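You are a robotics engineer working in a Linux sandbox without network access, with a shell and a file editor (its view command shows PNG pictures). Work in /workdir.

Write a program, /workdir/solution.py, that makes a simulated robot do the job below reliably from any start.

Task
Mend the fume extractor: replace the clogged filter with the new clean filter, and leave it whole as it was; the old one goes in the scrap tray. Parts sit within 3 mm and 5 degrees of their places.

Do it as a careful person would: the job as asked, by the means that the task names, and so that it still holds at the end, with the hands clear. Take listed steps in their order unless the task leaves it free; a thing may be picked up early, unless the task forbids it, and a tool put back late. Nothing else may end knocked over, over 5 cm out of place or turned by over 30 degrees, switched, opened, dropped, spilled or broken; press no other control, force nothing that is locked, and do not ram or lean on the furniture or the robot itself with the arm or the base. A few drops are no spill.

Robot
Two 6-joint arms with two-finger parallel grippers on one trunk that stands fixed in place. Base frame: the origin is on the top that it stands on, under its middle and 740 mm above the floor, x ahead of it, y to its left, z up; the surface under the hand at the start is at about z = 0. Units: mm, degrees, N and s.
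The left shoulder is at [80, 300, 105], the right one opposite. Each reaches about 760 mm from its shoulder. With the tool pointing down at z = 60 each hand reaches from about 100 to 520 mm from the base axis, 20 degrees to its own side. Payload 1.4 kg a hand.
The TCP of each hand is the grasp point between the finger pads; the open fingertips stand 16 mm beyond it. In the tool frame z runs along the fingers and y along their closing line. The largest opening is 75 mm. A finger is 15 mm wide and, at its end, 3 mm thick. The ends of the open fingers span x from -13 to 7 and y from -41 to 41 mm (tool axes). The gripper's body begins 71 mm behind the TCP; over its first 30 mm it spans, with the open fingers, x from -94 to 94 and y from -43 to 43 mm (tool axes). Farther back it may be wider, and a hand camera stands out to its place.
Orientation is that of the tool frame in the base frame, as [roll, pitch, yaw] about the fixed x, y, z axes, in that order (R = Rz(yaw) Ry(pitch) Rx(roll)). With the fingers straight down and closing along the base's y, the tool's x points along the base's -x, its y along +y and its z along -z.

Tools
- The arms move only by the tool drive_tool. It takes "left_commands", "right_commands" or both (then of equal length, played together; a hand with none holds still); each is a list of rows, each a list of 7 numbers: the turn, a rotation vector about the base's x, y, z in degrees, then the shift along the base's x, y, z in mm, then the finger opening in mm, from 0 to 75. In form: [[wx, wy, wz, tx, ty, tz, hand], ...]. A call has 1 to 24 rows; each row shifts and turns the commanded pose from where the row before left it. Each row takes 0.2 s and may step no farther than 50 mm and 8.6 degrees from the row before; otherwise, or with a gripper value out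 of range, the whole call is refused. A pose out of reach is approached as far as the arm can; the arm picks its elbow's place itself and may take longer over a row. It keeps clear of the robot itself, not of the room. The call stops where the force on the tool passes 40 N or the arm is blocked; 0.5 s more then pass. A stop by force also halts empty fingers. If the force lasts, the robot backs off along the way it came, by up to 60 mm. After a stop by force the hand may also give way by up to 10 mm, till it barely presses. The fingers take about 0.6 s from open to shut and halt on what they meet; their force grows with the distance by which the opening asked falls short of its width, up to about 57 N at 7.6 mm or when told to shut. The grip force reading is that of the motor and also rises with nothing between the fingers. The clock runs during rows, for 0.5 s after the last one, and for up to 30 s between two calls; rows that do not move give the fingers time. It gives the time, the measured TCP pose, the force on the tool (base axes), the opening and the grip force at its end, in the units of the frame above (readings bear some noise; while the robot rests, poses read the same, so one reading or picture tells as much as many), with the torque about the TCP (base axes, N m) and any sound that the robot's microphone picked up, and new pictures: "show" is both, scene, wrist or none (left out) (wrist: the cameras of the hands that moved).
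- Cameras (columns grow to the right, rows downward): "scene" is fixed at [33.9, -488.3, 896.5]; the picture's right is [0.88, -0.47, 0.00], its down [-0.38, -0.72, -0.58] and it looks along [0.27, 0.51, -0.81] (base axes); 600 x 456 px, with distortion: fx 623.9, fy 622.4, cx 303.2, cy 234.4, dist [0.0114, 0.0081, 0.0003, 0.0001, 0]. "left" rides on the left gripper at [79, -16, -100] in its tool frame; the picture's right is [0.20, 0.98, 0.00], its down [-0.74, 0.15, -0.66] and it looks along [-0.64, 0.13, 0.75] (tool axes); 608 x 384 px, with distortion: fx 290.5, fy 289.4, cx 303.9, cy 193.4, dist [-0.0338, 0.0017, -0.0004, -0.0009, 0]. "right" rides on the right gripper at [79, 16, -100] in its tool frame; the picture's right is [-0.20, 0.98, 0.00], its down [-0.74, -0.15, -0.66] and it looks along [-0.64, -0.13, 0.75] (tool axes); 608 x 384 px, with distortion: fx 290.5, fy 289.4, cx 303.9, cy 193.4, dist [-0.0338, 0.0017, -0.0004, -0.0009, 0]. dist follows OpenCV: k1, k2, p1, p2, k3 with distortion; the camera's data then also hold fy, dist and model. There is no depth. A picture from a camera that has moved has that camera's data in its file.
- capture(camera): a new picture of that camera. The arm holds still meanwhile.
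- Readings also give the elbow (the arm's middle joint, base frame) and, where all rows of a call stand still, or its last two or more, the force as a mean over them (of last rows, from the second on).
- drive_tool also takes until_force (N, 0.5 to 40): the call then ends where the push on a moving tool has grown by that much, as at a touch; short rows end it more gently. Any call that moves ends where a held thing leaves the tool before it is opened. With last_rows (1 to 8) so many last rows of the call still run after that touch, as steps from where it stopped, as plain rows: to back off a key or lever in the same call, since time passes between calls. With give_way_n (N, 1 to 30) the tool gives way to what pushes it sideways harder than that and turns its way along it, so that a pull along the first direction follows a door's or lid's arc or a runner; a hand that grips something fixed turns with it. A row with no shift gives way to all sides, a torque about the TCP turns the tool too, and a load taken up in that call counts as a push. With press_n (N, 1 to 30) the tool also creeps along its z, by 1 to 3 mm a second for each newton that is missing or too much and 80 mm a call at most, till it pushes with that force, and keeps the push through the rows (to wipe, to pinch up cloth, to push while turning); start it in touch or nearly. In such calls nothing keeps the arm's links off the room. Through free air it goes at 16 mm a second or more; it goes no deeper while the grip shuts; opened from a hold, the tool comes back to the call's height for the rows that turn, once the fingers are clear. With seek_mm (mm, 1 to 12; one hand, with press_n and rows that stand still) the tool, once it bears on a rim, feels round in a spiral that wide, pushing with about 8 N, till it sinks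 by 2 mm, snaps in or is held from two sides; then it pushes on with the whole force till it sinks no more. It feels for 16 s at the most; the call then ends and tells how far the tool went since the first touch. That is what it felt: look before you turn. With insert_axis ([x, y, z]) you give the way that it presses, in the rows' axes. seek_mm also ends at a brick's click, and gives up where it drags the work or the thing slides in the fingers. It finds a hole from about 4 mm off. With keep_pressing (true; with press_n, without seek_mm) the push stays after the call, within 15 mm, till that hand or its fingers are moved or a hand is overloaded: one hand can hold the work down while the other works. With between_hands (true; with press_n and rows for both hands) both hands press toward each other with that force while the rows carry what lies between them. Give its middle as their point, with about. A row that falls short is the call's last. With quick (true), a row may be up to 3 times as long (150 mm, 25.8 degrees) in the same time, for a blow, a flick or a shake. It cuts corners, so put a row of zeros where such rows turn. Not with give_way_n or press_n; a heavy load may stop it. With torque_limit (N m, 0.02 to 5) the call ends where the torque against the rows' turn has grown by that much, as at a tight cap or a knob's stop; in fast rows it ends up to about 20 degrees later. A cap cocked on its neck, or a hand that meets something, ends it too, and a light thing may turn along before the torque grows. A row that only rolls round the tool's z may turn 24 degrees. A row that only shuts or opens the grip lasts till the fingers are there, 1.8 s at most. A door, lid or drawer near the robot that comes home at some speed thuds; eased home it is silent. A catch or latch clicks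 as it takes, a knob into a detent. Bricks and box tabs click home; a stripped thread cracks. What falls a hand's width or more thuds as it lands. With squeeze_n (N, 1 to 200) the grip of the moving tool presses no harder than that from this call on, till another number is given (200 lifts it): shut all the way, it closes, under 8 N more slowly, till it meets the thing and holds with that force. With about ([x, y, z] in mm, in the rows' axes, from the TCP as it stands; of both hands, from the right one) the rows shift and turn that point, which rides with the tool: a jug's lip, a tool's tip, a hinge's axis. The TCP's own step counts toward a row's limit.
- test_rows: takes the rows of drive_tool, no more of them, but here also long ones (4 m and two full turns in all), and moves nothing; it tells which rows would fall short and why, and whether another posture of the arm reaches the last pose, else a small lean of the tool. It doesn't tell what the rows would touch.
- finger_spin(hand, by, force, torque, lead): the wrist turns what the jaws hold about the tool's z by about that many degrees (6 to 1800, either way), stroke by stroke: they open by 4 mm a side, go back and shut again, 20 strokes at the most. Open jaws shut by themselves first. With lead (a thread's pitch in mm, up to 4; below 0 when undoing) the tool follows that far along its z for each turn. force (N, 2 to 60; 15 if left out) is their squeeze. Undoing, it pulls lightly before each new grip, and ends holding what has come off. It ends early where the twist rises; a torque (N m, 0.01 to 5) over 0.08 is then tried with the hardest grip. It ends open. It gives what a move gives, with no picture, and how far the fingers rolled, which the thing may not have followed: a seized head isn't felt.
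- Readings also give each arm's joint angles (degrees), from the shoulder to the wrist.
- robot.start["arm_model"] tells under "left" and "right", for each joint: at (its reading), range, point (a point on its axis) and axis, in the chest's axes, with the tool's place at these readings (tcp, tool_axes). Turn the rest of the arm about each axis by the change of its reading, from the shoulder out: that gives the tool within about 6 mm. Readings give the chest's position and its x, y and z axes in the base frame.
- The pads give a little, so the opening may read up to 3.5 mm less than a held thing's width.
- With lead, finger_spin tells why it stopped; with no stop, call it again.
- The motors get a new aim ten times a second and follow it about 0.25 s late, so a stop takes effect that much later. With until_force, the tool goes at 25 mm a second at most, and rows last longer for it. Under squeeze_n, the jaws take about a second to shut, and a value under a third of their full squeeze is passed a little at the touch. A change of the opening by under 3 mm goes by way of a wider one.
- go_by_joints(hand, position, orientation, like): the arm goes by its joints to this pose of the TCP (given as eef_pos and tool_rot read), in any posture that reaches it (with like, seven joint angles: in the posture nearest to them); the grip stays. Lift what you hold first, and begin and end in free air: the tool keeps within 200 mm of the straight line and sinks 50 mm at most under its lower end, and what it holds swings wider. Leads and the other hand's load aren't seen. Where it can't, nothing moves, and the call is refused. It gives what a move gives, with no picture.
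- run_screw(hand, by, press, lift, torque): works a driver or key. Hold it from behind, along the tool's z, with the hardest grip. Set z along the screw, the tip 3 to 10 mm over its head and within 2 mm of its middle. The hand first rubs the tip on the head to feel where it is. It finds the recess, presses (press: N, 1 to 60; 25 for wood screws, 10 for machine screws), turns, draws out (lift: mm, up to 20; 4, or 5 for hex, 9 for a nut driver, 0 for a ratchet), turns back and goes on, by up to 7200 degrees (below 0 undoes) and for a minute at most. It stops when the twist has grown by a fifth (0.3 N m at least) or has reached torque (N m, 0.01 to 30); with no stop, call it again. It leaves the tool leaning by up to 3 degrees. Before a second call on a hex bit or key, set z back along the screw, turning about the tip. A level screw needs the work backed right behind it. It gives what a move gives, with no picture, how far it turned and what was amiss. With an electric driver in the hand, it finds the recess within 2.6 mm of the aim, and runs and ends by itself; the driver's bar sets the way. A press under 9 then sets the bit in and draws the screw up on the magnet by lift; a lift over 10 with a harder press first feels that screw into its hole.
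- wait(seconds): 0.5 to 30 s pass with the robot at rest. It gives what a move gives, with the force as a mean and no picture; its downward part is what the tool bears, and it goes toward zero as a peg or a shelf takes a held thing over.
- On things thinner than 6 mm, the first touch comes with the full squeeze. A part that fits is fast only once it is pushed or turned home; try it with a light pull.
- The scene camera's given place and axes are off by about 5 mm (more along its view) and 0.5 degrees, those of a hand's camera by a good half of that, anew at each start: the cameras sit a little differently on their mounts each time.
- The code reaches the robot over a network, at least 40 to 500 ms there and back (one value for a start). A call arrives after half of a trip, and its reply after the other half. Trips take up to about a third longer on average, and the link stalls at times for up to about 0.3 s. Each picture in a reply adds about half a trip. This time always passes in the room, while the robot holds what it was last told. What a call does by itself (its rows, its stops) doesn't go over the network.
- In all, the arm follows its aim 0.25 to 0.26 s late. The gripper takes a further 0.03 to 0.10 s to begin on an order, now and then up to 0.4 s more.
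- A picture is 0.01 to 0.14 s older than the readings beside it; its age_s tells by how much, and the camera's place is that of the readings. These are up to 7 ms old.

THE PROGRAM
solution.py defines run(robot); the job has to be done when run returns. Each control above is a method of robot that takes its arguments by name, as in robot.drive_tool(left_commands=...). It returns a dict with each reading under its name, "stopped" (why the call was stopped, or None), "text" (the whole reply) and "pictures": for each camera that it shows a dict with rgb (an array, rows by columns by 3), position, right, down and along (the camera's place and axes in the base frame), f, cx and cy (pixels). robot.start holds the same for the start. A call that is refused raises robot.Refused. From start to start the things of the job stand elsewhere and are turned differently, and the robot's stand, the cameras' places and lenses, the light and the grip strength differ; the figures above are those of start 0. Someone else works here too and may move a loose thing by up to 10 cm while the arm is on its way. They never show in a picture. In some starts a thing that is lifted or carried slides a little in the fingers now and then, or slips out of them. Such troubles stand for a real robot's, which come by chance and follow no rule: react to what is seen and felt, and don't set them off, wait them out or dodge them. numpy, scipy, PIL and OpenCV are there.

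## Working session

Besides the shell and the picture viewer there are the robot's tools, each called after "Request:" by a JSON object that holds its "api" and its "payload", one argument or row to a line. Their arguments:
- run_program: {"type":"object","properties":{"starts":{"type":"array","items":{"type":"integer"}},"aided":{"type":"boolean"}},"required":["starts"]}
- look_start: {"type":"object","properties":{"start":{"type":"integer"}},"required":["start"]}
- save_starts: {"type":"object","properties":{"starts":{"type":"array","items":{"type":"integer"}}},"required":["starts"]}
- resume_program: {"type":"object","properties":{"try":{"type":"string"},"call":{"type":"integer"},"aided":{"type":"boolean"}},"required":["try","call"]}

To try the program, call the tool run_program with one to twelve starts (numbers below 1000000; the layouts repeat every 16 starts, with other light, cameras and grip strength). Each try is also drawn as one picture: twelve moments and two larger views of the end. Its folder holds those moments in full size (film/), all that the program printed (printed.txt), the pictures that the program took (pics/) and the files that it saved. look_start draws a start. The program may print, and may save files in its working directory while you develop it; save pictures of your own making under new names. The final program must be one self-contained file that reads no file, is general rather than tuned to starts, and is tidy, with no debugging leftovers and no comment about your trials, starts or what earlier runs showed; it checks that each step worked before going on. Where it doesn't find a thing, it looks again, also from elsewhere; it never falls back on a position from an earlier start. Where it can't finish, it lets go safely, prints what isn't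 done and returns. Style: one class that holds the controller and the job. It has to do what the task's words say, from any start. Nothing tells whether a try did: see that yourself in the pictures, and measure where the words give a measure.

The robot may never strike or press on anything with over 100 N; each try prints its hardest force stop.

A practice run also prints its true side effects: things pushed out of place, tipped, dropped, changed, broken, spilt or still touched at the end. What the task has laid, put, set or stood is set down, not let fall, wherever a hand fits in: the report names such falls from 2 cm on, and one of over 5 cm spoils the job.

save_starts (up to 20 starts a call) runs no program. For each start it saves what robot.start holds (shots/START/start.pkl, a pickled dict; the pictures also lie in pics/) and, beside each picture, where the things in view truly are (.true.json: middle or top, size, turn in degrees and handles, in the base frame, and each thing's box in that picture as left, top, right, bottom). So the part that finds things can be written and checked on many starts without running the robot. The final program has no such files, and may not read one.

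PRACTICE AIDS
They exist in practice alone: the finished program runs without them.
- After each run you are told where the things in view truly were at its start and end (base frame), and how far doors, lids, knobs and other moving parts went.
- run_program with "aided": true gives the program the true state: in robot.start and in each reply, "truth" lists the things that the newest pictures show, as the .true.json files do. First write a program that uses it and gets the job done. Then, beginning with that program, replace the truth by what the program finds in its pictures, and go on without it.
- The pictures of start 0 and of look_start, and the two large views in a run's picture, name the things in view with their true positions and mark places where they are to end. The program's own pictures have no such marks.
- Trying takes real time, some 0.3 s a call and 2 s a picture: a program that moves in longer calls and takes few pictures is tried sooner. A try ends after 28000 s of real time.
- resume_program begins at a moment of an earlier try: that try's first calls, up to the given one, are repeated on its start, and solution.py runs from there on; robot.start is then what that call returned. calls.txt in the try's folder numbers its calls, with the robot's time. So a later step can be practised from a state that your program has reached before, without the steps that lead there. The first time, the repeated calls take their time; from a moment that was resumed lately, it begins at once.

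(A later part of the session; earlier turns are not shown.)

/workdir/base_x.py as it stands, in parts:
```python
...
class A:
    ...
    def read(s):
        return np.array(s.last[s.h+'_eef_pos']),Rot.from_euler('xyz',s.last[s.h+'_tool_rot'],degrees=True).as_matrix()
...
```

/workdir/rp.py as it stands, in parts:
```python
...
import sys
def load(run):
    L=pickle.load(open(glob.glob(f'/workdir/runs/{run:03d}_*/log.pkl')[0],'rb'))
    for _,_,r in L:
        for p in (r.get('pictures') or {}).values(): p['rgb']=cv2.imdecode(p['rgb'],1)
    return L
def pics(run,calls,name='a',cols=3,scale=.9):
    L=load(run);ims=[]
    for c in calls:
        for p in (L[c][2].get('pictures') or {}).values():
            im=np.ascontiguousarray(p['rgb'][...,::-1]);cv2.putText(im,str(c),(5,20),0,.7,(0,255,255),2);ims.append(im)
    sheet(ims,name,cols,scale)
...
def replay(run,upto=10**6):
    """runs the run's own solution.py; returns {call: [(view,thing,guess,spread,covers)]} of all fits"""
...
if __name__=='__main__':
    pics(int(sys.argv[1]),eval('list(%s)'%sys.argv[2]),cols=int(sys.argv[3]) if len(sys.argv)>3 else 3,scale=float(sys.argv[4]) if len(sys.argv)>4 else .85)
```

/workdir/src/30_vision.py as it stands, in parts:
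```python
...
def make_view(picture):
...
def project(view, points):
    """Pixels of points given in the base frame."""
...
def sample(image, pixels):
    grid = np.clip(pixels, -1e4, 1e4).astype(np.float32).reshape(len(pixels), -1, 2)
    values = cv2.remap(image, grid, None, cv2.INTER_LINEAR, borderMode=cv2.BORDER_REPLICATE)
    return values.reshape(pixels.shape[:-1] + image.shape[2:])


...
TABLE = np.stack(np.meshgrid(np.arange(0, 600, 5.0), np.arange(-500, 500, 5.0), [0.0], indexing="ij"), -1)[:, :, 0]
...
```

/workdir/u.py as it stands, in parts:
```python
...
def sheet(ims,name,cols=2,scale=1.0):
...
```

Request:
{"api": "run_program", "payload": {
  "starts": [0,1,3,5],
  "aided": true
}}

```text
start 0: the program ran to its end; ended at 46 s after 35 calls; force stops 0; side effects: none; picture: runs/007_start0/film.png
truly, at the start (base frame, mm): fume extractor middle [255.0, -29.0, 46.0], turned -53.0 degrees; clean filter middle [452.0, 73.0, 17.0], turned -29.0 degrees; intake grille middle [255.0, -29.0, 100.0], turned -53.0 degrees; clogged filter middle [255.0, -29.0, 67.0], turned -53.0 degrees; scrap top [387.0, -239.0, 4.0], turned -96.0 degrees; blue parts board middle [359.0, 285.0, 5.0], turned -98.0 degrees; scrap tray middle [387.0, -239.0, 14.0], turned -96.0 degrees; orange t-shirt middle [514.0, -559.0, 39.0], its own corners (two of the hem, then the upper outer ends) [[490.0, -499.0, 5.0], [537.0, -550.0, 5.0], [504.0, -667.0, 5.0], [475.0, -584.0, 5.0]], the middle of its top edge [493.0, -575.0, 81.0], 17% lying open; washing basket middle [422.0, -578.0, 43.0], turned -90.0 degrees; green t-shirt middle [307.0, -588.0, 39.0], its own corners (two of the hem, then the upper outer ends) [[388.0, -593.0, 6.0], [312.0,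 -611.0, 5.0], [291.0, -490.0, 5.0], [368.0, -661.0, 7.0]], the middle of its top edge [215.0, -535.0, 6.0], 17% lying open; blue plug middle [319.0, 590.0, 6.0], turned 90.0 degrees; red plug middle [277.0, 602.0, 6.0], turned 90.0 degrees; extractor leaflet middle [638.0, -12.0, 133.0], turned -89.0 degrees; white plug middle [151.0, 619.0, 6.0], turned 90.0 degrees
truly, at the end (base frame, mm): fume extractor middle [255.0, -29.0, 46.0], turned -53.0 degrees; clean filter middle [452.0, 73.0, 17.0], turned -29.0 degrees; intake grille middle [255.0, -29.0, 100.0], turned -53.0 degrees; clogged filter middle [255.0, -29.0, 67.0], turned -53.0 degrees; scrap top [387.0, -239.0, 4.0], turned -96.0 degrees; blue parts board middle [359.0, 285.0, 5.0], turned -98.0 degrees; scrap tray middle [387.0, -239.0, 14.0], turned -96.0 degrees; green t-shirt middle [307.0, -588.0, 39.0], its own corners (two of the hem, then the upper outer ends) [[388.0, -593.0, 6.0], [312.0, -611.0, 5.0], [291.0, -490.0, 5.0], [368.0, -661.0, 7.0]], the middle of its top edge [215.0, -535.0, 6.0], 17% lying open; green plug middle [193.0, 595.0, 6.0], turned 90.0 degrees; blue plug middle [319.0, 590.0, 6.0], turned 90.0 degrees; red plug middle [277.0, 602.0, 6.0], turned 90.0 degrees; orange plug middle [235.0, 630.0, 6.0], turned 90.0 degrees; white plug middle [151.0, 619.0, 6.0], turned 90.0 degrees; washing basket middle [422.0, -578.0, 43.0], turned -90.0 degrees; orange t-shirt middle [514.0, -559.0, 39.0], its own corners (two of the hem, then the upper outer ends) [[490.0, -499.0, 5.0], [537.0, -550.0, 5.0], [504.0, -667.0, 5.0], [475.0, -584.0, 5.0]], the middle of its top edge [493.0, -575.0, 81.0], 17% lying open
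Trying again: there is no way to take the grille on.
Trying again: there is no way to take the grille on.
Trying again: there is no way to take the grille on.
Trying again: there is no way to take the grille on.
Trying again: there is no way to take the grille on.
Trying again: there is no way to take the grille on.
Trying again: there is no way to take the grille on.
Trying again: there is no way to take the grille on.
Trying again: there is no way to take the grille on.
Trying again: there is no way to take the grille on.
Not done: take the grille off; put the clogged filter in the scrap tray; fit the clean filter; put the grille back

start 1: the program ran to its end; ended at 98 s after 72 calls; force stops 0; side effects: none; picture: runs/007_start1/film.png
truly, at the start (base frame, mm): fume extractor middle [342.0, -13.0, 46.0], turned -131.0 degrees; clean filter middle [264.0, 223.0, 22.0], turned -44.0 degrees; intake grille middle [342.0, -13.0, 100.0], turned -131.0 degrees; clogged filter middle [342.0, -13.0, 67.0], turned -131.0 degrees; scrap top [265.0, -298.0, 4.0], turned -109.0 degrees; blue parts board middle [319.0, 216.0, 5.0], turned -89.0 degrees; scrap tray middle [265.0, -298.0, 14.0], turned -109.0 degrees; blue plug middle [269.0, 540.0, 6.0], turned 90.0 degrees; extractor leaflet middle [593.0, -43.0, 133.0], turned -91.0 degrees; red plug middle [227.0, 552.0, 6.0], turned 90.0 degrees; orange t-shirt middle [464.0, -609.0, 39.0], its own corners (two of the hem, then the upper outer ends) [[440.0, -549.0, 5.0], [487.0, -600.0, 5.0], [454.0, -717.0, 5.0], [425.0, -634.0, 5.0]], the middle of its top edge [443.0, -625.0, 81.0], 17% lying open; washing basket middle [372.0, -628.0, 43.0], turned -90.0 degrees; orange plug middle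 [185.0, 580.0, 6.0], turned 90.0 degrees; green plug middle [143.0, 545.0, 6.0], turned 90.0 degrees; green t-shirt middle [257.0, -638.0, 39.0], its own corners (two of the hem, then the upper outer ends) [[338.0, -643.0, 6.0], [262.0, -661.0, 5.0], [241.0, -540.0, 5.0], [318.0, -711.0, 7.0]], the middle of its top edge [165.0, -585.0, 6.0], 17% lying open; white plug middle [101.0, 569.0, 6.0], turned 90.0 degrees
truly, at the end (base frame, mm): fume extractor middle [342.0, -13.0, 46.0], turned -131.0 degrees; clean filter middle [263.0, 223.0, 22.0], turned -44.0 degrees; intake grille middle [135.0, -119.0, 14.0], turned -120.0 degrees; clogged filter middle [265.0, -300.0, 21.0], turned -109.0 degrees; scrap top [265.0, -298.0, 4.0], turned -109.0 degrees; scrap tray middle [265.0, -298.0, 14.0], turned -109.0 degrees; blue parts board middle [319.0, 216.0, 5.0], turned -89.0 degrees; blue plug middle [269.0, 540.0, 6.0], turned 90.0 degrees; red plug middle [227.0, 552.0, 6.0], turned 90.0 degrees; green plug middle [143.0, 545.0, 6.0], turned 90.0 degrees; orange plug middle [185.0, 580.0, 6.0], turned 90.0 degrees; white plug middle [101.0, 569.0, 6.0], turned 90.0 degrees; green t-shirt middle [257.0, -638.0, 39.0], its own corners (two of the hem, then the upper outer ends) [[338.0, -643.0, 6.0], [262.0, -661.0, 5.0], [241.0, -540.0, 5.0], [318.0, -711.0, 7.0]], the middle of its top edge [165.0, -585.0, 6.0], 17% lying open; washing basket middle [372.0, -628.0, 43.0], turned -90.0 degrees; orange t-shirt middle [464.0, -609.0, 39.0], its own corners (two of the hem, then the upper outer ends) [[440.0, -549.0, 5.0], [487.0, -600.0, 5.0], [454.0, -717.0, 5.0], [425.0, -634.0, 5.0]], the middle of its top edge [443.0, -625.0, 81.0], 17% lying open; extractor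 leaflet middle [593.0, -43.0, 133.0], turned -91.0 degrees
Trying again: there is no way to take the clean filter on.
Trying again: there is no way to take the clean filter on.
Trying again: there is no way to take the clean filter on.
Trying again: there is no way to take the clean filter on.
Trying again: there is no way to take the clean filter on.
Trying again: there is no way to take the clean filter on.
Trying again: there is no way to take the clean filter on.
Trying again: there is no way to take the clean filter on.
Trying again: there is no way to take the clean filter on.
Trying again: there is no way to take the clean filter on.
Not done: fit the clean filter; put the grille back

start 3: the program ran to its end; ended at 197 s after 119 calls; force stops 0; side effects: none; picture: runs/007_start3/film.png
truly, at the start (base frame, mm): fume extractor middle [271.0, -9.0, 46.0], turned -84.0 degrees; clean filter middle [230.0, 347.0, 22.0], turned -88.0 degrees; intake grille middle [271.0, -9.0, 100.0], turned -84.0 degrees; clogged filter middle [271.0, -9.0, 67.0], turned -84.0 degrees; blue parts board middle [302.0, 350.0, 5.0], turned -88.0 degrees; scrap tray middle [303.0, -239.0, 14.0], turned -70.0 degrees; orange t-shirt middle [464.0, -509.0, 39.0], its own corners (two of the hem, then the upper outer ends) [[440.0, -449.0, 5.0], [487.0, -500.0, 5.0], [454.0, -617.0, 5.0], [425.0, -534.0, 5.0]], the middle of its top edge [443.0, -525.0, 81.0], 17% lying open; washing basket middle [372.0, -528.0, 43.0], turned -90.0 degrees; green t-shirt middle [257.0, -538.0, 39.0], its own corners (two of the hem, then the upper outer ends) [[338.0, -543.0, 6.0], [262.0, -561.0, 5.0], [241.0, -440.0, 5.0], [318.0, -611.0, 7.0]], the middle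 of its top edge [165.0, -485.0, 6.0], 17% lying open; extractor leaflet middle [586.0, 15.0, 133.0], turned -89.0 degrees; blue plug middle [269.0, 640.0, 6.0], turned 90.0 degrees; red plug middle [227.0, 652.0, 6.0], turned 90.0 degrees; grey parts board middle [340.0, 312.0, -283.0], turned -90.0 degrees; control board middle [255.0, 292.0, -267.0], turned -90.0 degrees; green plug middle [143.0, 645.0, 6.0], turned 90.0 degrees
truly, at the end (base frame, mm): fume extractor middle [271.0, -9.0, 46.0], turned -84.0 degrees; clean filter middle [271.0, -9.0, 67.0], turned 97.0 degrees; intake grille middle [271.0, -9.0, 100.0], turned -84.0 degrees; clogged filter middle [304.0, -240.0, 21.0], turned -70.0 degrees; scrap top [303.0, -239.0, 4.0], turned -70.0 degrees; blue parts board middle [302.0, 350.0, 5.0], turned -88.0 degrees; scrap tray middle [303.0, -239.0, 14.0], turned -70.0 degrees; green t-shirt middle [257.0, -538.0, 39.0], its own corners (two of the hem, then the upper outer ends) [[338.0, -543.0, 6.0], [262.0, -561.0, 5.0], [241.0, -440.0, 5.0], [318.0, -611.0, 7.0]], the middle of its top edge [165.0, -485.0, 6.0], 17% lying open; washing basket middle [372.0, -528.0, 43.0], turned -90.0 degrees; orange t-shirt middle [464.0, -509.0, 39.0], its own corners (two of the hem, then the upper outer ends) [[440.0, -449.0, 5.0], [487.0, -500.0, 5.0], [454.0, -617.0, 5.0], [425.0, -534.0, 5.0]], the middle of its top edge [443.0, -525.0, 81.0], 17% lying open; blue plug middle [269.0, 640.0, 6.0], turned 90.0 degrees; red plug middle [227.0, 652.0, 6.0], turned 90.0 degrees; green plug middle [143.0, 645.0, 6.0], turned 90.0 degrees; orange plug middle [185.0, 680.0, 6.0], turned 90.0 degrees; white plug middle [101.0, 669.0, 6.0], turned 90.0 degrees;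 control board middle [255.0, 292.0, -267.0], turned -90.0 degrees
Trying again: the scrap tray is not where it was.
The filter is changed.

start 5: the program ran to its end; ended at 155 s after 107 calls; force stops 0; side effects: none; picture: runs/007_start5/film.png
truly, at the start (base frame, mm): fume extractor middle [376.0, 58.0, 46.0], turned -112.0 degrees; clean filter middle [370.0, 326.0, 22.0], turned -117.0 degrees; intake grille middle [376.0, 58.0, 100.0], turned -112.0 degrees; clogged filter middle [376.0, 58.0, 67.0], turned -112.0 degrees; scrap top [354.0, -234.0, 4.0], turned -60.0 degrees; blue parts board middle [348.0, 345.0, 5.0], turned -97.0 degrees; scrap tray middle [354.0, -234.0, 14.0], turned -60.0 degrees; washing basket middle [422.0, -528.0, 43.0], turned -90.0 degrees; orange t-shirt middle [514.0, -509.0, 39.0], its own corners (two of the hem, then the upper outer ends) [[490.0, -449.0, 5.0], [537.0, -500.0, 5.0], [504.0, -617.0, 5.0], [475.0, -534.0, 5.0]], the middle of its top edge [493.0, -525.0, 81.0], 17% lying open; green t-shirt middle [307.0, -538.0, 39.0], its own corners (two of the hem, then the upper outer ends) [[388.0, -543.0, 6.0], [312.0, -561.0, 5.0], [291.0, -440.0, 5.0], [368.0, -611.0, 7.0]], the middle of its top edge [215.0, -485.0, 6.0], 17% lying open; extractor leaflet middle [637.0, 75.0, 133.0], turned -92.0 degrees; green plug middle [193.0, 645.0, 6.0], turned 90.0 degrees; orange plug middle [235.0, 680.0, 6.0], turned 90.0 degrees
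truly, at the end (base frame, mm): fume extractor middle [376.0, 58.0, 46.0], turned -112.0 degrees; clean filter middle [376.0, 59.0, 67.0], turned -112.0 degrees; intake grille middle [376.0, 58.0, 100.0], turned -112.0 degrees; clogged filter middle [365.0, -239.0, 21.0], turned 119.0 degrees; scrap top [354.0, -234.0, 4.0], turned -60.0 degrees; blue parts board middle [348.0, 345.0, 5.0], turned -97.0 degrees; scrap tray middle [354.0, -234.0, 14.0], turned -60.0 degrees; green t-shirt middle [307.0, -538.0, 39.0], its own corners (two of the hem, then the upper outer ends) [[388.0, -543.0, 6.0], [312.0, -561.0, 5.0], [291.0, -440.0, 5.0], [368.0, -611.0, 7.0]], the middle of its top edge [215.0, -485.0, 6.0], 17% lying open; washing basket middle [422.0, -528.0, 43.0], turned -90.0 degrees; orange t-shirt middle [514.0, -509.0, 39.0], its own corners (two of the hem, then the upper outer ends) [[490.0, -449.0, 5.0], [537.0, -500.0, 5.0], [504.0, -617.0, 5.0], [475.0, -534.0, 5.0]], the middle of its top edge [493.0, -525.0, 81.0], 17% lying open; green plug middle [193.0, 645.0, 6.0], turned 90.0 degrees; blue plug middle [319.0, 640.0, 6.0], turned 90.0 degrees; red plug middle [277.0, 652.0, 6.0], turned 90.0 degrees; orange plug middle [235.0, 680.0, 6.0], turned 90.0 degrees
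The filter is changed.
```

```bash
cd /workdir && sed -i "s#f'/workdir/runs/{run:03d}_\*/#f'/workdir/runs/{rname(run)}/#g" rp.py && python - <<'E'
s=open('/workdir/rp.py').read()
s=s.replace("def load(run):","def rname(run):\n    return '%03d_start%d'%run if isinstance(run,tuple) else '%03d_*'%run\ndef load(run):").replace("pics(int(sys.argv[1])","pics(eval(sys.argv[1])")
open('/workdir/rp.py','w').write(s)
E
grep -h "route\|found\|shift" runs/007_start[0135]/dev.txt | cut -c1-130
cat > t18.py <<'E'
from rp import *
ims=[]
for run,upto in(((7,0),30),((7,1),66),((7,3),24),((7,5),24)):
    F,c=replay(run,upto);L=load(run)
    k=max(k for k in range(upto) if 'scene' in (L[k][2].get('pictures') or {}))
    v=make_view(L[k][2]['pictures']['scene'])
    top=sample(v.rgb,project(v,TABLE))[...,::-1].copy()
    m=top.copy();m[~c.wood]//=3;m[c.wood]=m[c.wood]*.5+np.array([0,120,0])
    ims+=[cv2.resize(np.vstack([top,m]).reshape(2,120,200,3)[j,::-1,::-1],None,fx=3,fy=3,interpolation=0) for j in(0,1)]
sheet(ims,'a',2,1)
E
python t18.py
```

```text
#6 t6 found extractor [250.7 -21.9  -4.8] 126/0 scrap tray [ 369.9 -237.7  -10.3] 85/4 clean filter [442.9  74.7   2.2] 151/0
#7 t6 route grille right pitch 0 value 2.5 goal [130. 130.   0.] 120 True
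  scene shift [15.9 -3.7  0. ]
#6 t6 found extractor [358.3 -25.9   1.3] 49/0 scrap tray [ 282.  -312.9    1. ] 71/0 clean filter [261.9 217.6   5.4] 136/1
#7 t6 route grille right pitch -8 value 2.0 goal [ 150. -130.    0.] 150 True
  scene shift [-23.6  13.1  -0. ]
#19 t26 route grille right pitch -8 value 2.1 goal [ 126.4 -116.9    0. ] 60 True
#26 t38 route clogged filter right pitch -8 value 8.4 goal [ 258.3 -299.8    4. ] 71 True
#37 t53 route clogged filter right pitch -8 value 10.5 goal [ 258.3 -299.8    4. ] 71 True
#45 t65 route clean filter left pitch 8 value 1.0 goal [335.6 -14.6  50. ] -130 True
#12 t18 found extractor [273.2 -24.7   5.7] 94/2 scrap tray [ 287.6 -240.4   -3.8] 111/5 clean filter [237.5 351.9   2.9] 90/2
#13 t18 route grille left pitch -8 value 1.6 goal [350. 170.   0.] 90 True
  scene shift [-6.7 10.6 -0. ]
#25 t36 route grille left pitch -8 value 2.5 goal [343.3 180.6   0. ] 90 True
#32 t49 route clogged filter right pitch -8 value 8.4 goal [ 283.4 -229.3    4. ] 111 True
#45 t74 route clogged filter right pitch -8 value 10.5 goal [ 283.4 -229.3    4. ] 111 True
#54 t86 found scrap tray [ 315.4 -235.5   -4.7] 111/2
#54 t86 route clogged filter right pitch -8 value 10.5 goal [ 316.5 -235.2    4. ] 111 True
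#61 t102 route clean filter left pitch -8 value 8.4 goal [284.2  -7.9  50. ] -82 True
#74 t124 route clean filter left pitch -8 value 10.5 goal [284.2  -7.9  50. ] -82 True
#91 t153 route grille left pitch 0 value 8.7 goal [263.  -11.2  86. ] 95 True
#102 t168 route grille left pitch 0 value 8.8 goal [263.  -11.2  86. ] 95 True
#6 t6 found extractor [381.8  62.    3.5] 68/0 scrap tray [ 368.5 -243.8    1.4] 117/1 clean filter [369.2 323.8   3. ] 66/2
#7 t6 route grille left pitch 0 value 2.5 goal [250. 170.   0.] 60 True
  scene shift [ 3.7  6.1 -0. ]
#19 t26 route grille left pitch 0 value 2.6 goal [213.7  96.1   0. ] 60 True
#27 t38 route clogged filter right pitch -24 value 4.2 goal [ 372.  -237.2    4. ] -63 True
#41 t60 route clogged filter right pitch -24 value 10.5 goal [ 372.  -237.2    4. ] -63 True
#49 t75 route clean filter left pitch 8 value 7.3 goal [370.8  58.2  50. ] 65 True
#61 t92 route clean filter left pitch 8 value 8.1 goal [370.8  58.2  50. ] 65 True
#77 t114 route grille left pitch 8 value 8.0 goal [387.5  66.3  86. ] 69 True
#88 t128 route grille left pitch 8 value 10.5 goal [387.5  66.3  86. ] 69 True
```

View /workdir/v/a.png

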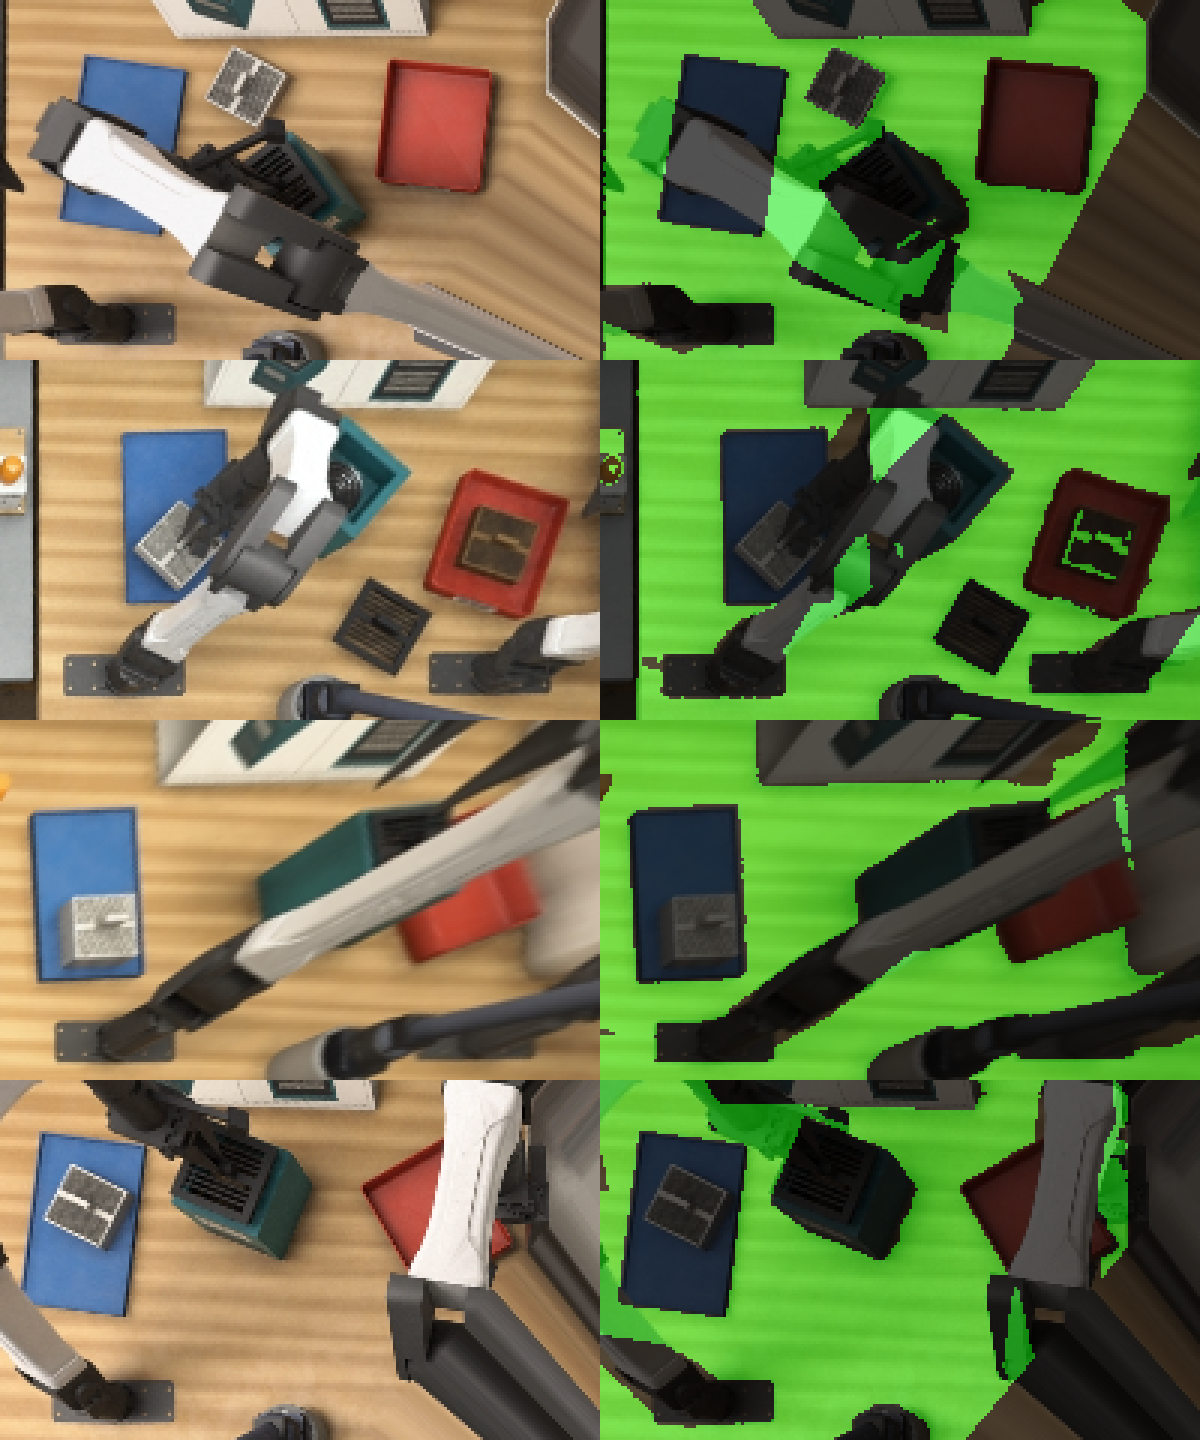

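```bash
cd /workdir && ls && cat build.sh && wc -l src/* && cat src/00_head.py src/10_geom.py src/15_kin.py src/20_models.py
```

```text
base_x.py
build.sh
dev_tail.py
kin.py
lib.py
mock.py
moved.py
pics
refine.py
rp.py
runs
shots
solution.py
src
start0
t1.py
t10.py
t11.py
t12.py
t13.py
t14.py
t15.py
t16.py
t17.py
t18.py
t2.py
t3.py
t4.py
t5.py
t6.py
t7.py
t8.py
t9.py
u.py
v
vis0.py
x2.py
#!/bin/bash
# build.sh [dev]
cd /workdir; python - "$1" <<'P'
import glob,sys
s='\n\n'.join(open(f).read().rstrip('\n')+'\n' for f in sorted(glob.glob('src/*.py')))
if sys.argv[1]=='dev': s+=open('dev_tail.py').read()
open('solution.py','w').write(s);compile(s,'solution.py','exec');print(len(s.split('\n')),'lines')
P
    8 src/00_head.py
   59 src/10_geom.py
  106 src/15_kin.py
  148 src/20_models.py
  246 src/30_vision.py
  539 src/40_job.py
 1106 total
from types import SimpleNamespace

import cv2
import numpy as np
from numpy.linalg import inv, norm
from scipy import ndimage
from scipy.spatial.transform import Rotation

# ---------------------------------------------------------------- geometry

UP = np.array([0.0, 0.0, 1.0])


def rot(vector):
    """Rotation matrix of a rotation vector in degrees."""
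    return Rotation.from_rotvec(np.asarray(vector, float), degrees=True).as_matrix()


def rotvec(matrix):
    return Rotation.from_matrix(matrix[..., :3, :3]).as_rotvec(degrees=True)


def pose(position=(0, 0, 0), axes=np.eye(3)):
    """A 4x4 frame, or a stack of them."""
    frame = np.tile(np.eye(4), np.broadcast_shapes(np.shape(position)[:-1], np.shape(axes)[:-2]) + (1, 1))
    frame[..., :3, :3], frame[..., :3, 3] = axes, position
    return frame


def flat(position, yaw):
    return pose(position, rot(np.multiply.outer(yaw, UP)))


def raised(frame, height):
    return pose(UP * height) @ frame


def apply(frame, points):
    shift = frame[:3, 3] if frame.ndim == 2 else frame[..., None, :3, 3]
    return np.asarray(points, float) @ frame[..., :3, :3].swapaxes(-1, -2) + shift


def yaw_of(frame):
    return np.degrees(np.arctan2(frame[1, 0], frame[0, 0]))


def tilt_of(frame):
    return np.degrees(np.arccos(np.clip(frame[2, 2], -1, 1)))


def wrap(angle, period=360):
    return (angle + period / 2) % period - period / 2


def turned_like(frame, model, period):
    """Of the frames that look the same every `period` degrees, the one that lies most like the model."""
    return frame @ flat((0, 0, 0), period * round(wrap(yaw_of(model) - yaw_of(frame)) / period))


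def unit(vectors):
    return vectors / np.maximum(norm(vectors, axis=-1, keepdims=True), 1e-9)


def corners(half, z=0.0):
    a, b = np.broadcast_to(half, 2)
    return np.array([(-a, -b, z), (a, -b, z), (a, b, z), (-a, b, z)], float)

# ---------------------------------------------------------------- kinematics

JOINTS = [0, 1, 3, 4, 5, 6]
DOWN = np.diag([-1.0, 1.0, -1.0])
FINGERTIP = np.array([-1.8, 0.0, 16.0])
HAND_OUTLINE = np.array([(x, y, z) for x, width, z in (
    (-2, 20, 16), (5, 26, -7), (-30, 22, -7), (-39, 23, -17), (-48, 24, -27), (-66, 30, -47), (5, 43, -47),
    (-94, 45, -71), (0, 62, -60), (50, 30, -90), (96, 35, -82)) for y in (-width, 0, width)])


def make_chain(start, hand):
    model = start["arm_model"][hand]
    chest = pose(start["chest position"], Rotation.from_matrix(np.array(start["chest axes"]).T).as_matrix())
    tool = pose(model["tcp"], Rotation.from_matrix(np.array(model["tool_axes"]).T).as_matrix())
    limits = np.array(model["range"], float)[JOINTS]
    limits[2, 0] += 18  # keep the elbow from stretching out
    return SimpleNamespace(at=np.array(model["at"])[JOINTS], limits=limits, tool=chest @ tool,
                           point=apply(chest, model["point"])[JOINTS],
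                           axis=unit(np.array(model["axis"])[JOINTS] @ chest[:3, :3].T))


def forward(chain, angles):
    """Tool frames for rows of joint angles, with each joint's axis and a point on it."""
    frames = np.tile(np.eye(4), (len(angles), 1, 1))
    axes, points = [], []
    for k in range(6):
        axes.append(frames[:, :3, :3] @ chain.axis[k])
        points.append(frames[:, :3, :3] @ chain.point[k] + frames[:, :3, 3])
        turn = rot(np.outer(angles[:, k] - chain.at[k], chain.axis[k]))
        frames = frames @ pose(chain.point[k] - turn @ chain.point[k], turn)
    return frames @ chain.tool, np.stack(axes, 1), np.stack(points, 1)


def bearing(chain, frames):
    """The tool's azimuth round the arm's base, and its heading counted from that azimuth."""
    x, y = np.moveaxis(frames[..., :2, 3] - chain.point[0, :2], -1, 0)
    azimuth = np.degrees(np.arctan2(y, x))
    return azimuth, wrap(np.degrees(np.arctan2(-frames[..., 0, 1], frames[..., 1, 1])) - azimuth)


def inverse(chain, frames):
    """Joint angles for tool frames, and which of them were solved."""
    angles = np.tile(chain.at, (len(frames), 1))
    for k, turn in zip((0, 5), np.subtract(bearing(chain, frames), np.array(bearing(chain, chain.tool))[:, None])):
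        angles[:, k] += turn * np.sign(chain.axis[k, 2])
    todo = np.arange(len(frames))
    for _ in range(14):
        now, axes, points = forward(chain, angles[todo])
        error = np.hstack([frames[todo, :3, 3] - now[:, :3, 3],
                           rotvec(frames[todo, :3, :3] @ now[:, :3, :3].swapaxes(1, 2))])
        jacobian = np.concatenate([np.radians(np.cross(axes, now[:, None, :3, 3] - points)), axes], 2)
        step = np.linalg.solve(jacobian @ jacobian.swapaxes(1, 2) + 1e-3 * np.eye(6), jacobian @ error[..., None])[..., 0]
        angles[todo] += step * np.minimum(1, 25 / (np.abs(step).max(1, keepdims=True) + 1e-9))
        todo = todo[norm(error, axis=1) > 0.05]
        if not len(todo):
            break
    return angles, ~np.isin(np.arange(len(frames)), todo)


def joint_room(arm, frames):
    """Degrees left to the nearest joint stop at these true tool frames; negative if out of reach."""
    frames = np.asarray(frames)
    angles, solved = inverse(arm.chain, frames.reshape(-1, 4, 4))
    angles -= arm.offset
    room = np.minimum(angles - arm.chain.limits[:, 0], arm.chain.limits[:, 1] - angles).min(1)
    return np.where(solved, room, -90).reshape(frames.shape[:-2])


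def with_offset(chain, frames, offset):
    """The tool frames that result when the joints stand off by `offset`."""
    frames = np.asarray(frames)
    return forward(chain, inverse(chain, frames.reshape(-1, 4, 4))[0] + offset)[0].reshape(frames.shape)


def grip_on(part, turn, pitch):
    """The tool's frame in the part's frame when the fingers hold the part's tab."""
    axes = rot(UP * turn) @ rot((0, -pitch, 0)) @ DOWN
    tip = UP * (part.deck + part.grip_gap + 7 * abs(np.sin(np.radians(pitch))))
    return pose(tip - axes @ FINGERTIP, axes)


def leaned(arm, frames):
    """The tool frames, each leaning outward just as far as the arm needs to reach it."""
    outward = unit((frames[:, :3, 3] - arm.chain.point[0]) * (1, 1, 0))
    leans = np.arange(0, 41, 3)
    turns = rot((leans[:, None, None] * np.cross(outward, UP)).reshape(-1, 3)).reshape(len(leans), -1, 3, 3)
    options = pose(frames[:, :3, 3], turns @ frames[:, :3, :3])
    merit = np.minimum(joint_room(arm, options), 1.5) - 0.01 * leans[:, None]
    return options[merit.argmax(0), np.arange(len(frames))]


def way_between(chain, start, end):
    """Tool frames along a line that keeps off the arm's base; the wrist turns the way that is open to it."""
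    ends = np.array([start, end])
    azimuths, headings = bearing(chain, ends)
    yaws = azimuths + headings
    count = int(max(norm(end[:2, 3] - start[:2, 3]) / 22, abs(yaws[1] - yaws[0]) / 6)) + 2
    positions = np.linspace(start[:3, 3], end[:3, 3], count)
    outward = (positions - chain.point[0]) * (1, 1, 0)
    radii = norm(outward, axis=1)
    positions += unit(outward) * (min(185, radii[0], radii[-1]) - radii).clip(0)[:, None]
    yaw = bearing(chain, pose(positions))[0] + np.linspace(*headings, count)
    first, last = rot(np.outer(-yaws, UP)) @ ends[:, :3, :3]
    tilts = rot(np.linspace(np.zeros(3), rotvec(last @ first.T), count)) @ first
    return pose(positions, rot(np.outer(yaw, UP)) @ tilts)

# ---------------------------------------------------------------- shapes of the things
# A shape is a set of points on the edges of its faces. Each edge says in which colour
# channels its own face stands out from what lies beyond it.

CONTRASTS = ("light", "teal", "warm", "dark", "unteal", "cold")
ANY = " ".join(CONTRASTS)

# Colours as (light, teal, warm) against the wooden table top, each with its tolerance.
WOOD = ((-0.1, 0, 0), (0.55, 0.11, 0.09))
TEAL = ((-0.4, 0.58, -0.45), (0.9, 0.3, 0.17))
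RED = ((-0.3, -0.65, 0.25), (0.8, 0.4, 0.25))
BLACK = ((-0.8, 0.18, -0.25), (0.7, 0.13, 0.11))
GREY = ((-0.25, 0.16, -0.21), (0.95, 0.12, 0.1))
BROWN = ((-1.0, 0.01, -0.06), (0.75, 0.12, 0.1))


def edge(a, b, inward, normal, outline, crease="", step=6):
    """Points from a to b on a face; `crease` holds where the adjoining face is in view too."""
    a, b = np.asarray(a, float), np.asarray(b, float)
    length = norm(b - a)
    count = max(2, round(length / step))
    share = (np.arange(count)[:, None] + 0.5) / count
    flags = [name in names.split() for names in (outline, crease) for name in CONTRASTS]
    same = np.r_[(b - a) / length, inward, normal, flags]
    return np.hstack([a + share * (b - a), np.tile(same, (count, 1))])


def ring(half, z, outline, crease="", hole=False, step=6):
    """The four edges of a level face, or of a hole in it."""
    c = corners(half, z)
    return [edge(a, b, unit((a + b) * (1, 1, 0)) * (1 if hole else -1), UP, outline, crease, step)
            for a, b in zip(c, np.roll(c, -1, 0))]


def walls(half, low, high, outline, upright=True):
    """The lower and the upright edges of a block's four sides."""
    c = corners(half, low)
    edges = []
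    for a, b in zip(c, np.roll(c, -1, 0)):
        normal, along, rise = unit((a + b) * (1, 1, 0)), unit(b - a), UP * (high - low)
        edges.append(edge(a, b, UP, normal, outline))
        if upright:
            edges += [edge(a, a + rise, along, normal, outline), edge(b, b + rise, -along, normal, outline)]
    return edges


def strip(start, end, y, width, z, outline, crease):
    """The two long edges of a bar that runs along x."""
    return [edge((start, y + s * width / 2, z), (end, y + s * width / 2, z), (0, -s, 0), UP, outline, crease)
            for s in (-1, 1)]


def block(half, low, high):
    a, b = np.broadcast_to(half, 2)
    return [(-a, -b, low), (a, b, high)]


def hollow(outer, inner, low, high):
    return [[(-outer, -outer, low), (-inner, outer, high)], [(inner, -outer, low), (outer, outer, high)],
            [(-outer, -outer, low), (outer, -inner, high)], [(-outer, inner, low), (outer, outer, high)]]


def dots(half, z, count=6):
    """Points evenly along the sides of a level rectangle."""
    c = corners(half, z)
    return np.vstack([np.linspace(a, b, count, endpoint=False) for a, b in zip(c, np.roll(c, -1, 0))])


def shape(name, edges, solids, half, deck, top, **more):
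    """`deck` is the height of the broad upper face, `top` that of the highest point."""
    data = np.vstack(edges)
    return SimpleNamespace(
        name=name, edges=data, point=data[:, 0:3], along=data[:, 3:6], inward=data[:, 6:9], normal=data[:, 9:12],
        outline=data[:, 12:18] > 0, crease=data[:, 18:24] > 0, solids=np.array(solids, float).reshape(-1, 2, 3),
        half=half, deck=deck, top=top, **more)


def filter_shape(name, outline, colour):
    edges = ring(50, 20, outline, "light") + ring(46.1, 20, "light", "light", hole=True)
    edges += walls(50, 1.5, 20, ANY, upright=False) + ring((17.9, 5), 33.7, "light", "light")
    edges += strip(-46, -18, 0, 10, 20, "light", "light") + strip(18, 46, 0, 10, 20, "light", "light")
    return shape(name, edges, [block(50, 0, 20), block((17.9, 5), 20, 33.7)], 50, 20, 34,
                 colour=colour, inside=np.vstack([dots(43, 20), dots(25, 20, 3)]), outside=dots(63, 12),
                 tab=10, grip_gap=1.0, seat=50)


def grille_shape():
    edges = ring(60, 10, "dark unteal") + walls(60, 6.5, 10, "dark unteal", upright=False)
    edges += ring(47.4, 10, ANY, "light", hole=True) + strip(-47, 47, 0, 14, 10, ANY, "light")
    for y in (-36, -26, -16, 16, 26, 36):
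        edges += strip(-47, 47, y, 3.8, 10, ANY, "light")
    solids = hollow(60, 47.4, 6.5, 10) + [block((47, 7), 6.5, 10), block((20, 6), 10, 28)]
    return shape("grille", edges, solids, 60, 10, 28,
                 colour=BLACK, inside=np.vstack([dots(54, 10), dots((35, 1), 10, 3)]), outside=dots(70, 8),
                 tab=12, grip_gap=2.5, seat=86)


def housing_shape():
    edges = ring(68, 92, "teal", "teal light", step=4) + walls(68, 2, 92, "teal dark")
    edges += ring(52.8, 92, "light", "light", hole=True) + ring(50.7, 90.3, "light teal", "light teal", hole=True)
    return shape("extractor", edges, hollow(68, 52.8, 0, 92) + hollow(68, 50.7, 0, 90.3) + [block(68, 0, 50)],
                 68, 92, 92, colour=TEAL, inside=dots(64, 92, 8), outside=np.vstack([dots(82, 92), dots(35, 92, 3)]))


def tray_shape():
    edges = np.vstack(ring((84, 98.5), 28, "unteal") + walls((82, 97), 3, 28, "unteal", upright=False))
    straight = (np.abs(edges[:, 0]) < 69) | (np.abs(edges[:, 1]) < 84)
    return shape("scrap tray", edges[straight], [], (85, 100), 28, 28, colour=RED, floor=4,
                 inside=np.vstack([dots((76, 91), 24), dots(45, 15, 3)]), outside=dots((96, 111), 20))


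def fitted(part):
    """The part together with the housing that it sits in, in the part's frame."""
    lift = UP * part.seat
    edges = HOUSING.edges.copy()
    edges[:, :3] -= lift
    return shape(part.name, [part.edges, edges], np.vstack([part.solids, HOUSING.solids - lift]),
                 HOUSING.half, part.deck, max(part.top, HOUSING.top - part.seat),
                 colour=TEAL, inside=HOUSING.inside - lift, outside=HOUSING.outside - lift)


def finger_sections(opening, side):
    """Cross-sections of a finger from its tip up: outer, inner and far corner (tool frame)."""
    sections = np.array([[(5.2, 3, 16), (5.2, 0, 16), (-8.8, 0.4, 16)],
                         [(3.7, 8, -7.3), (3.7, 0, -7.3), (-29.8, 1.6, -7.3)],
                         [(4.6, 23.5, -47.3), (4.6, 0, -47.3), (-65.8, 3.7, -47.3)],
                         [(6, 25, -62), (6, 0, -62), (-66, 3.7, -62)]])
    return (sections + (0, opening / 2, 0)) * (1, side, 1)


def fingers_shape(opening):
    edges = []
    for side in (-1, 1):
        tip, knee, root, _ = finger_sections(opening, side)
        front, pad = (1, 0, 0), (0, -side, 0)
        for a, b, inward, normal in ((tip[0], knee[0], pad, front), (knee[0], root[0], pad, front),
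                                     (tip[0], tip[1], -UP, front), (tip[1], tip[2], -UP, pad),
                                     (tip[2], knee[2], front, pad), (knee[2], root[2], front, pad)):
            edges.append(edge(a, b, inward, normal, "dark", step=2.5))
    return shape("fingers", edges, [], 0, 0, 0)


HOUSING = housing_shape()
TRAY = tray_shape()
GRILLE = grille_shape()
CLEAN = filter_shape("clean filter", "light", GREY)
CLOGGED = filter_shape("clogged filter", "dark unteal warm", BROWN)
```

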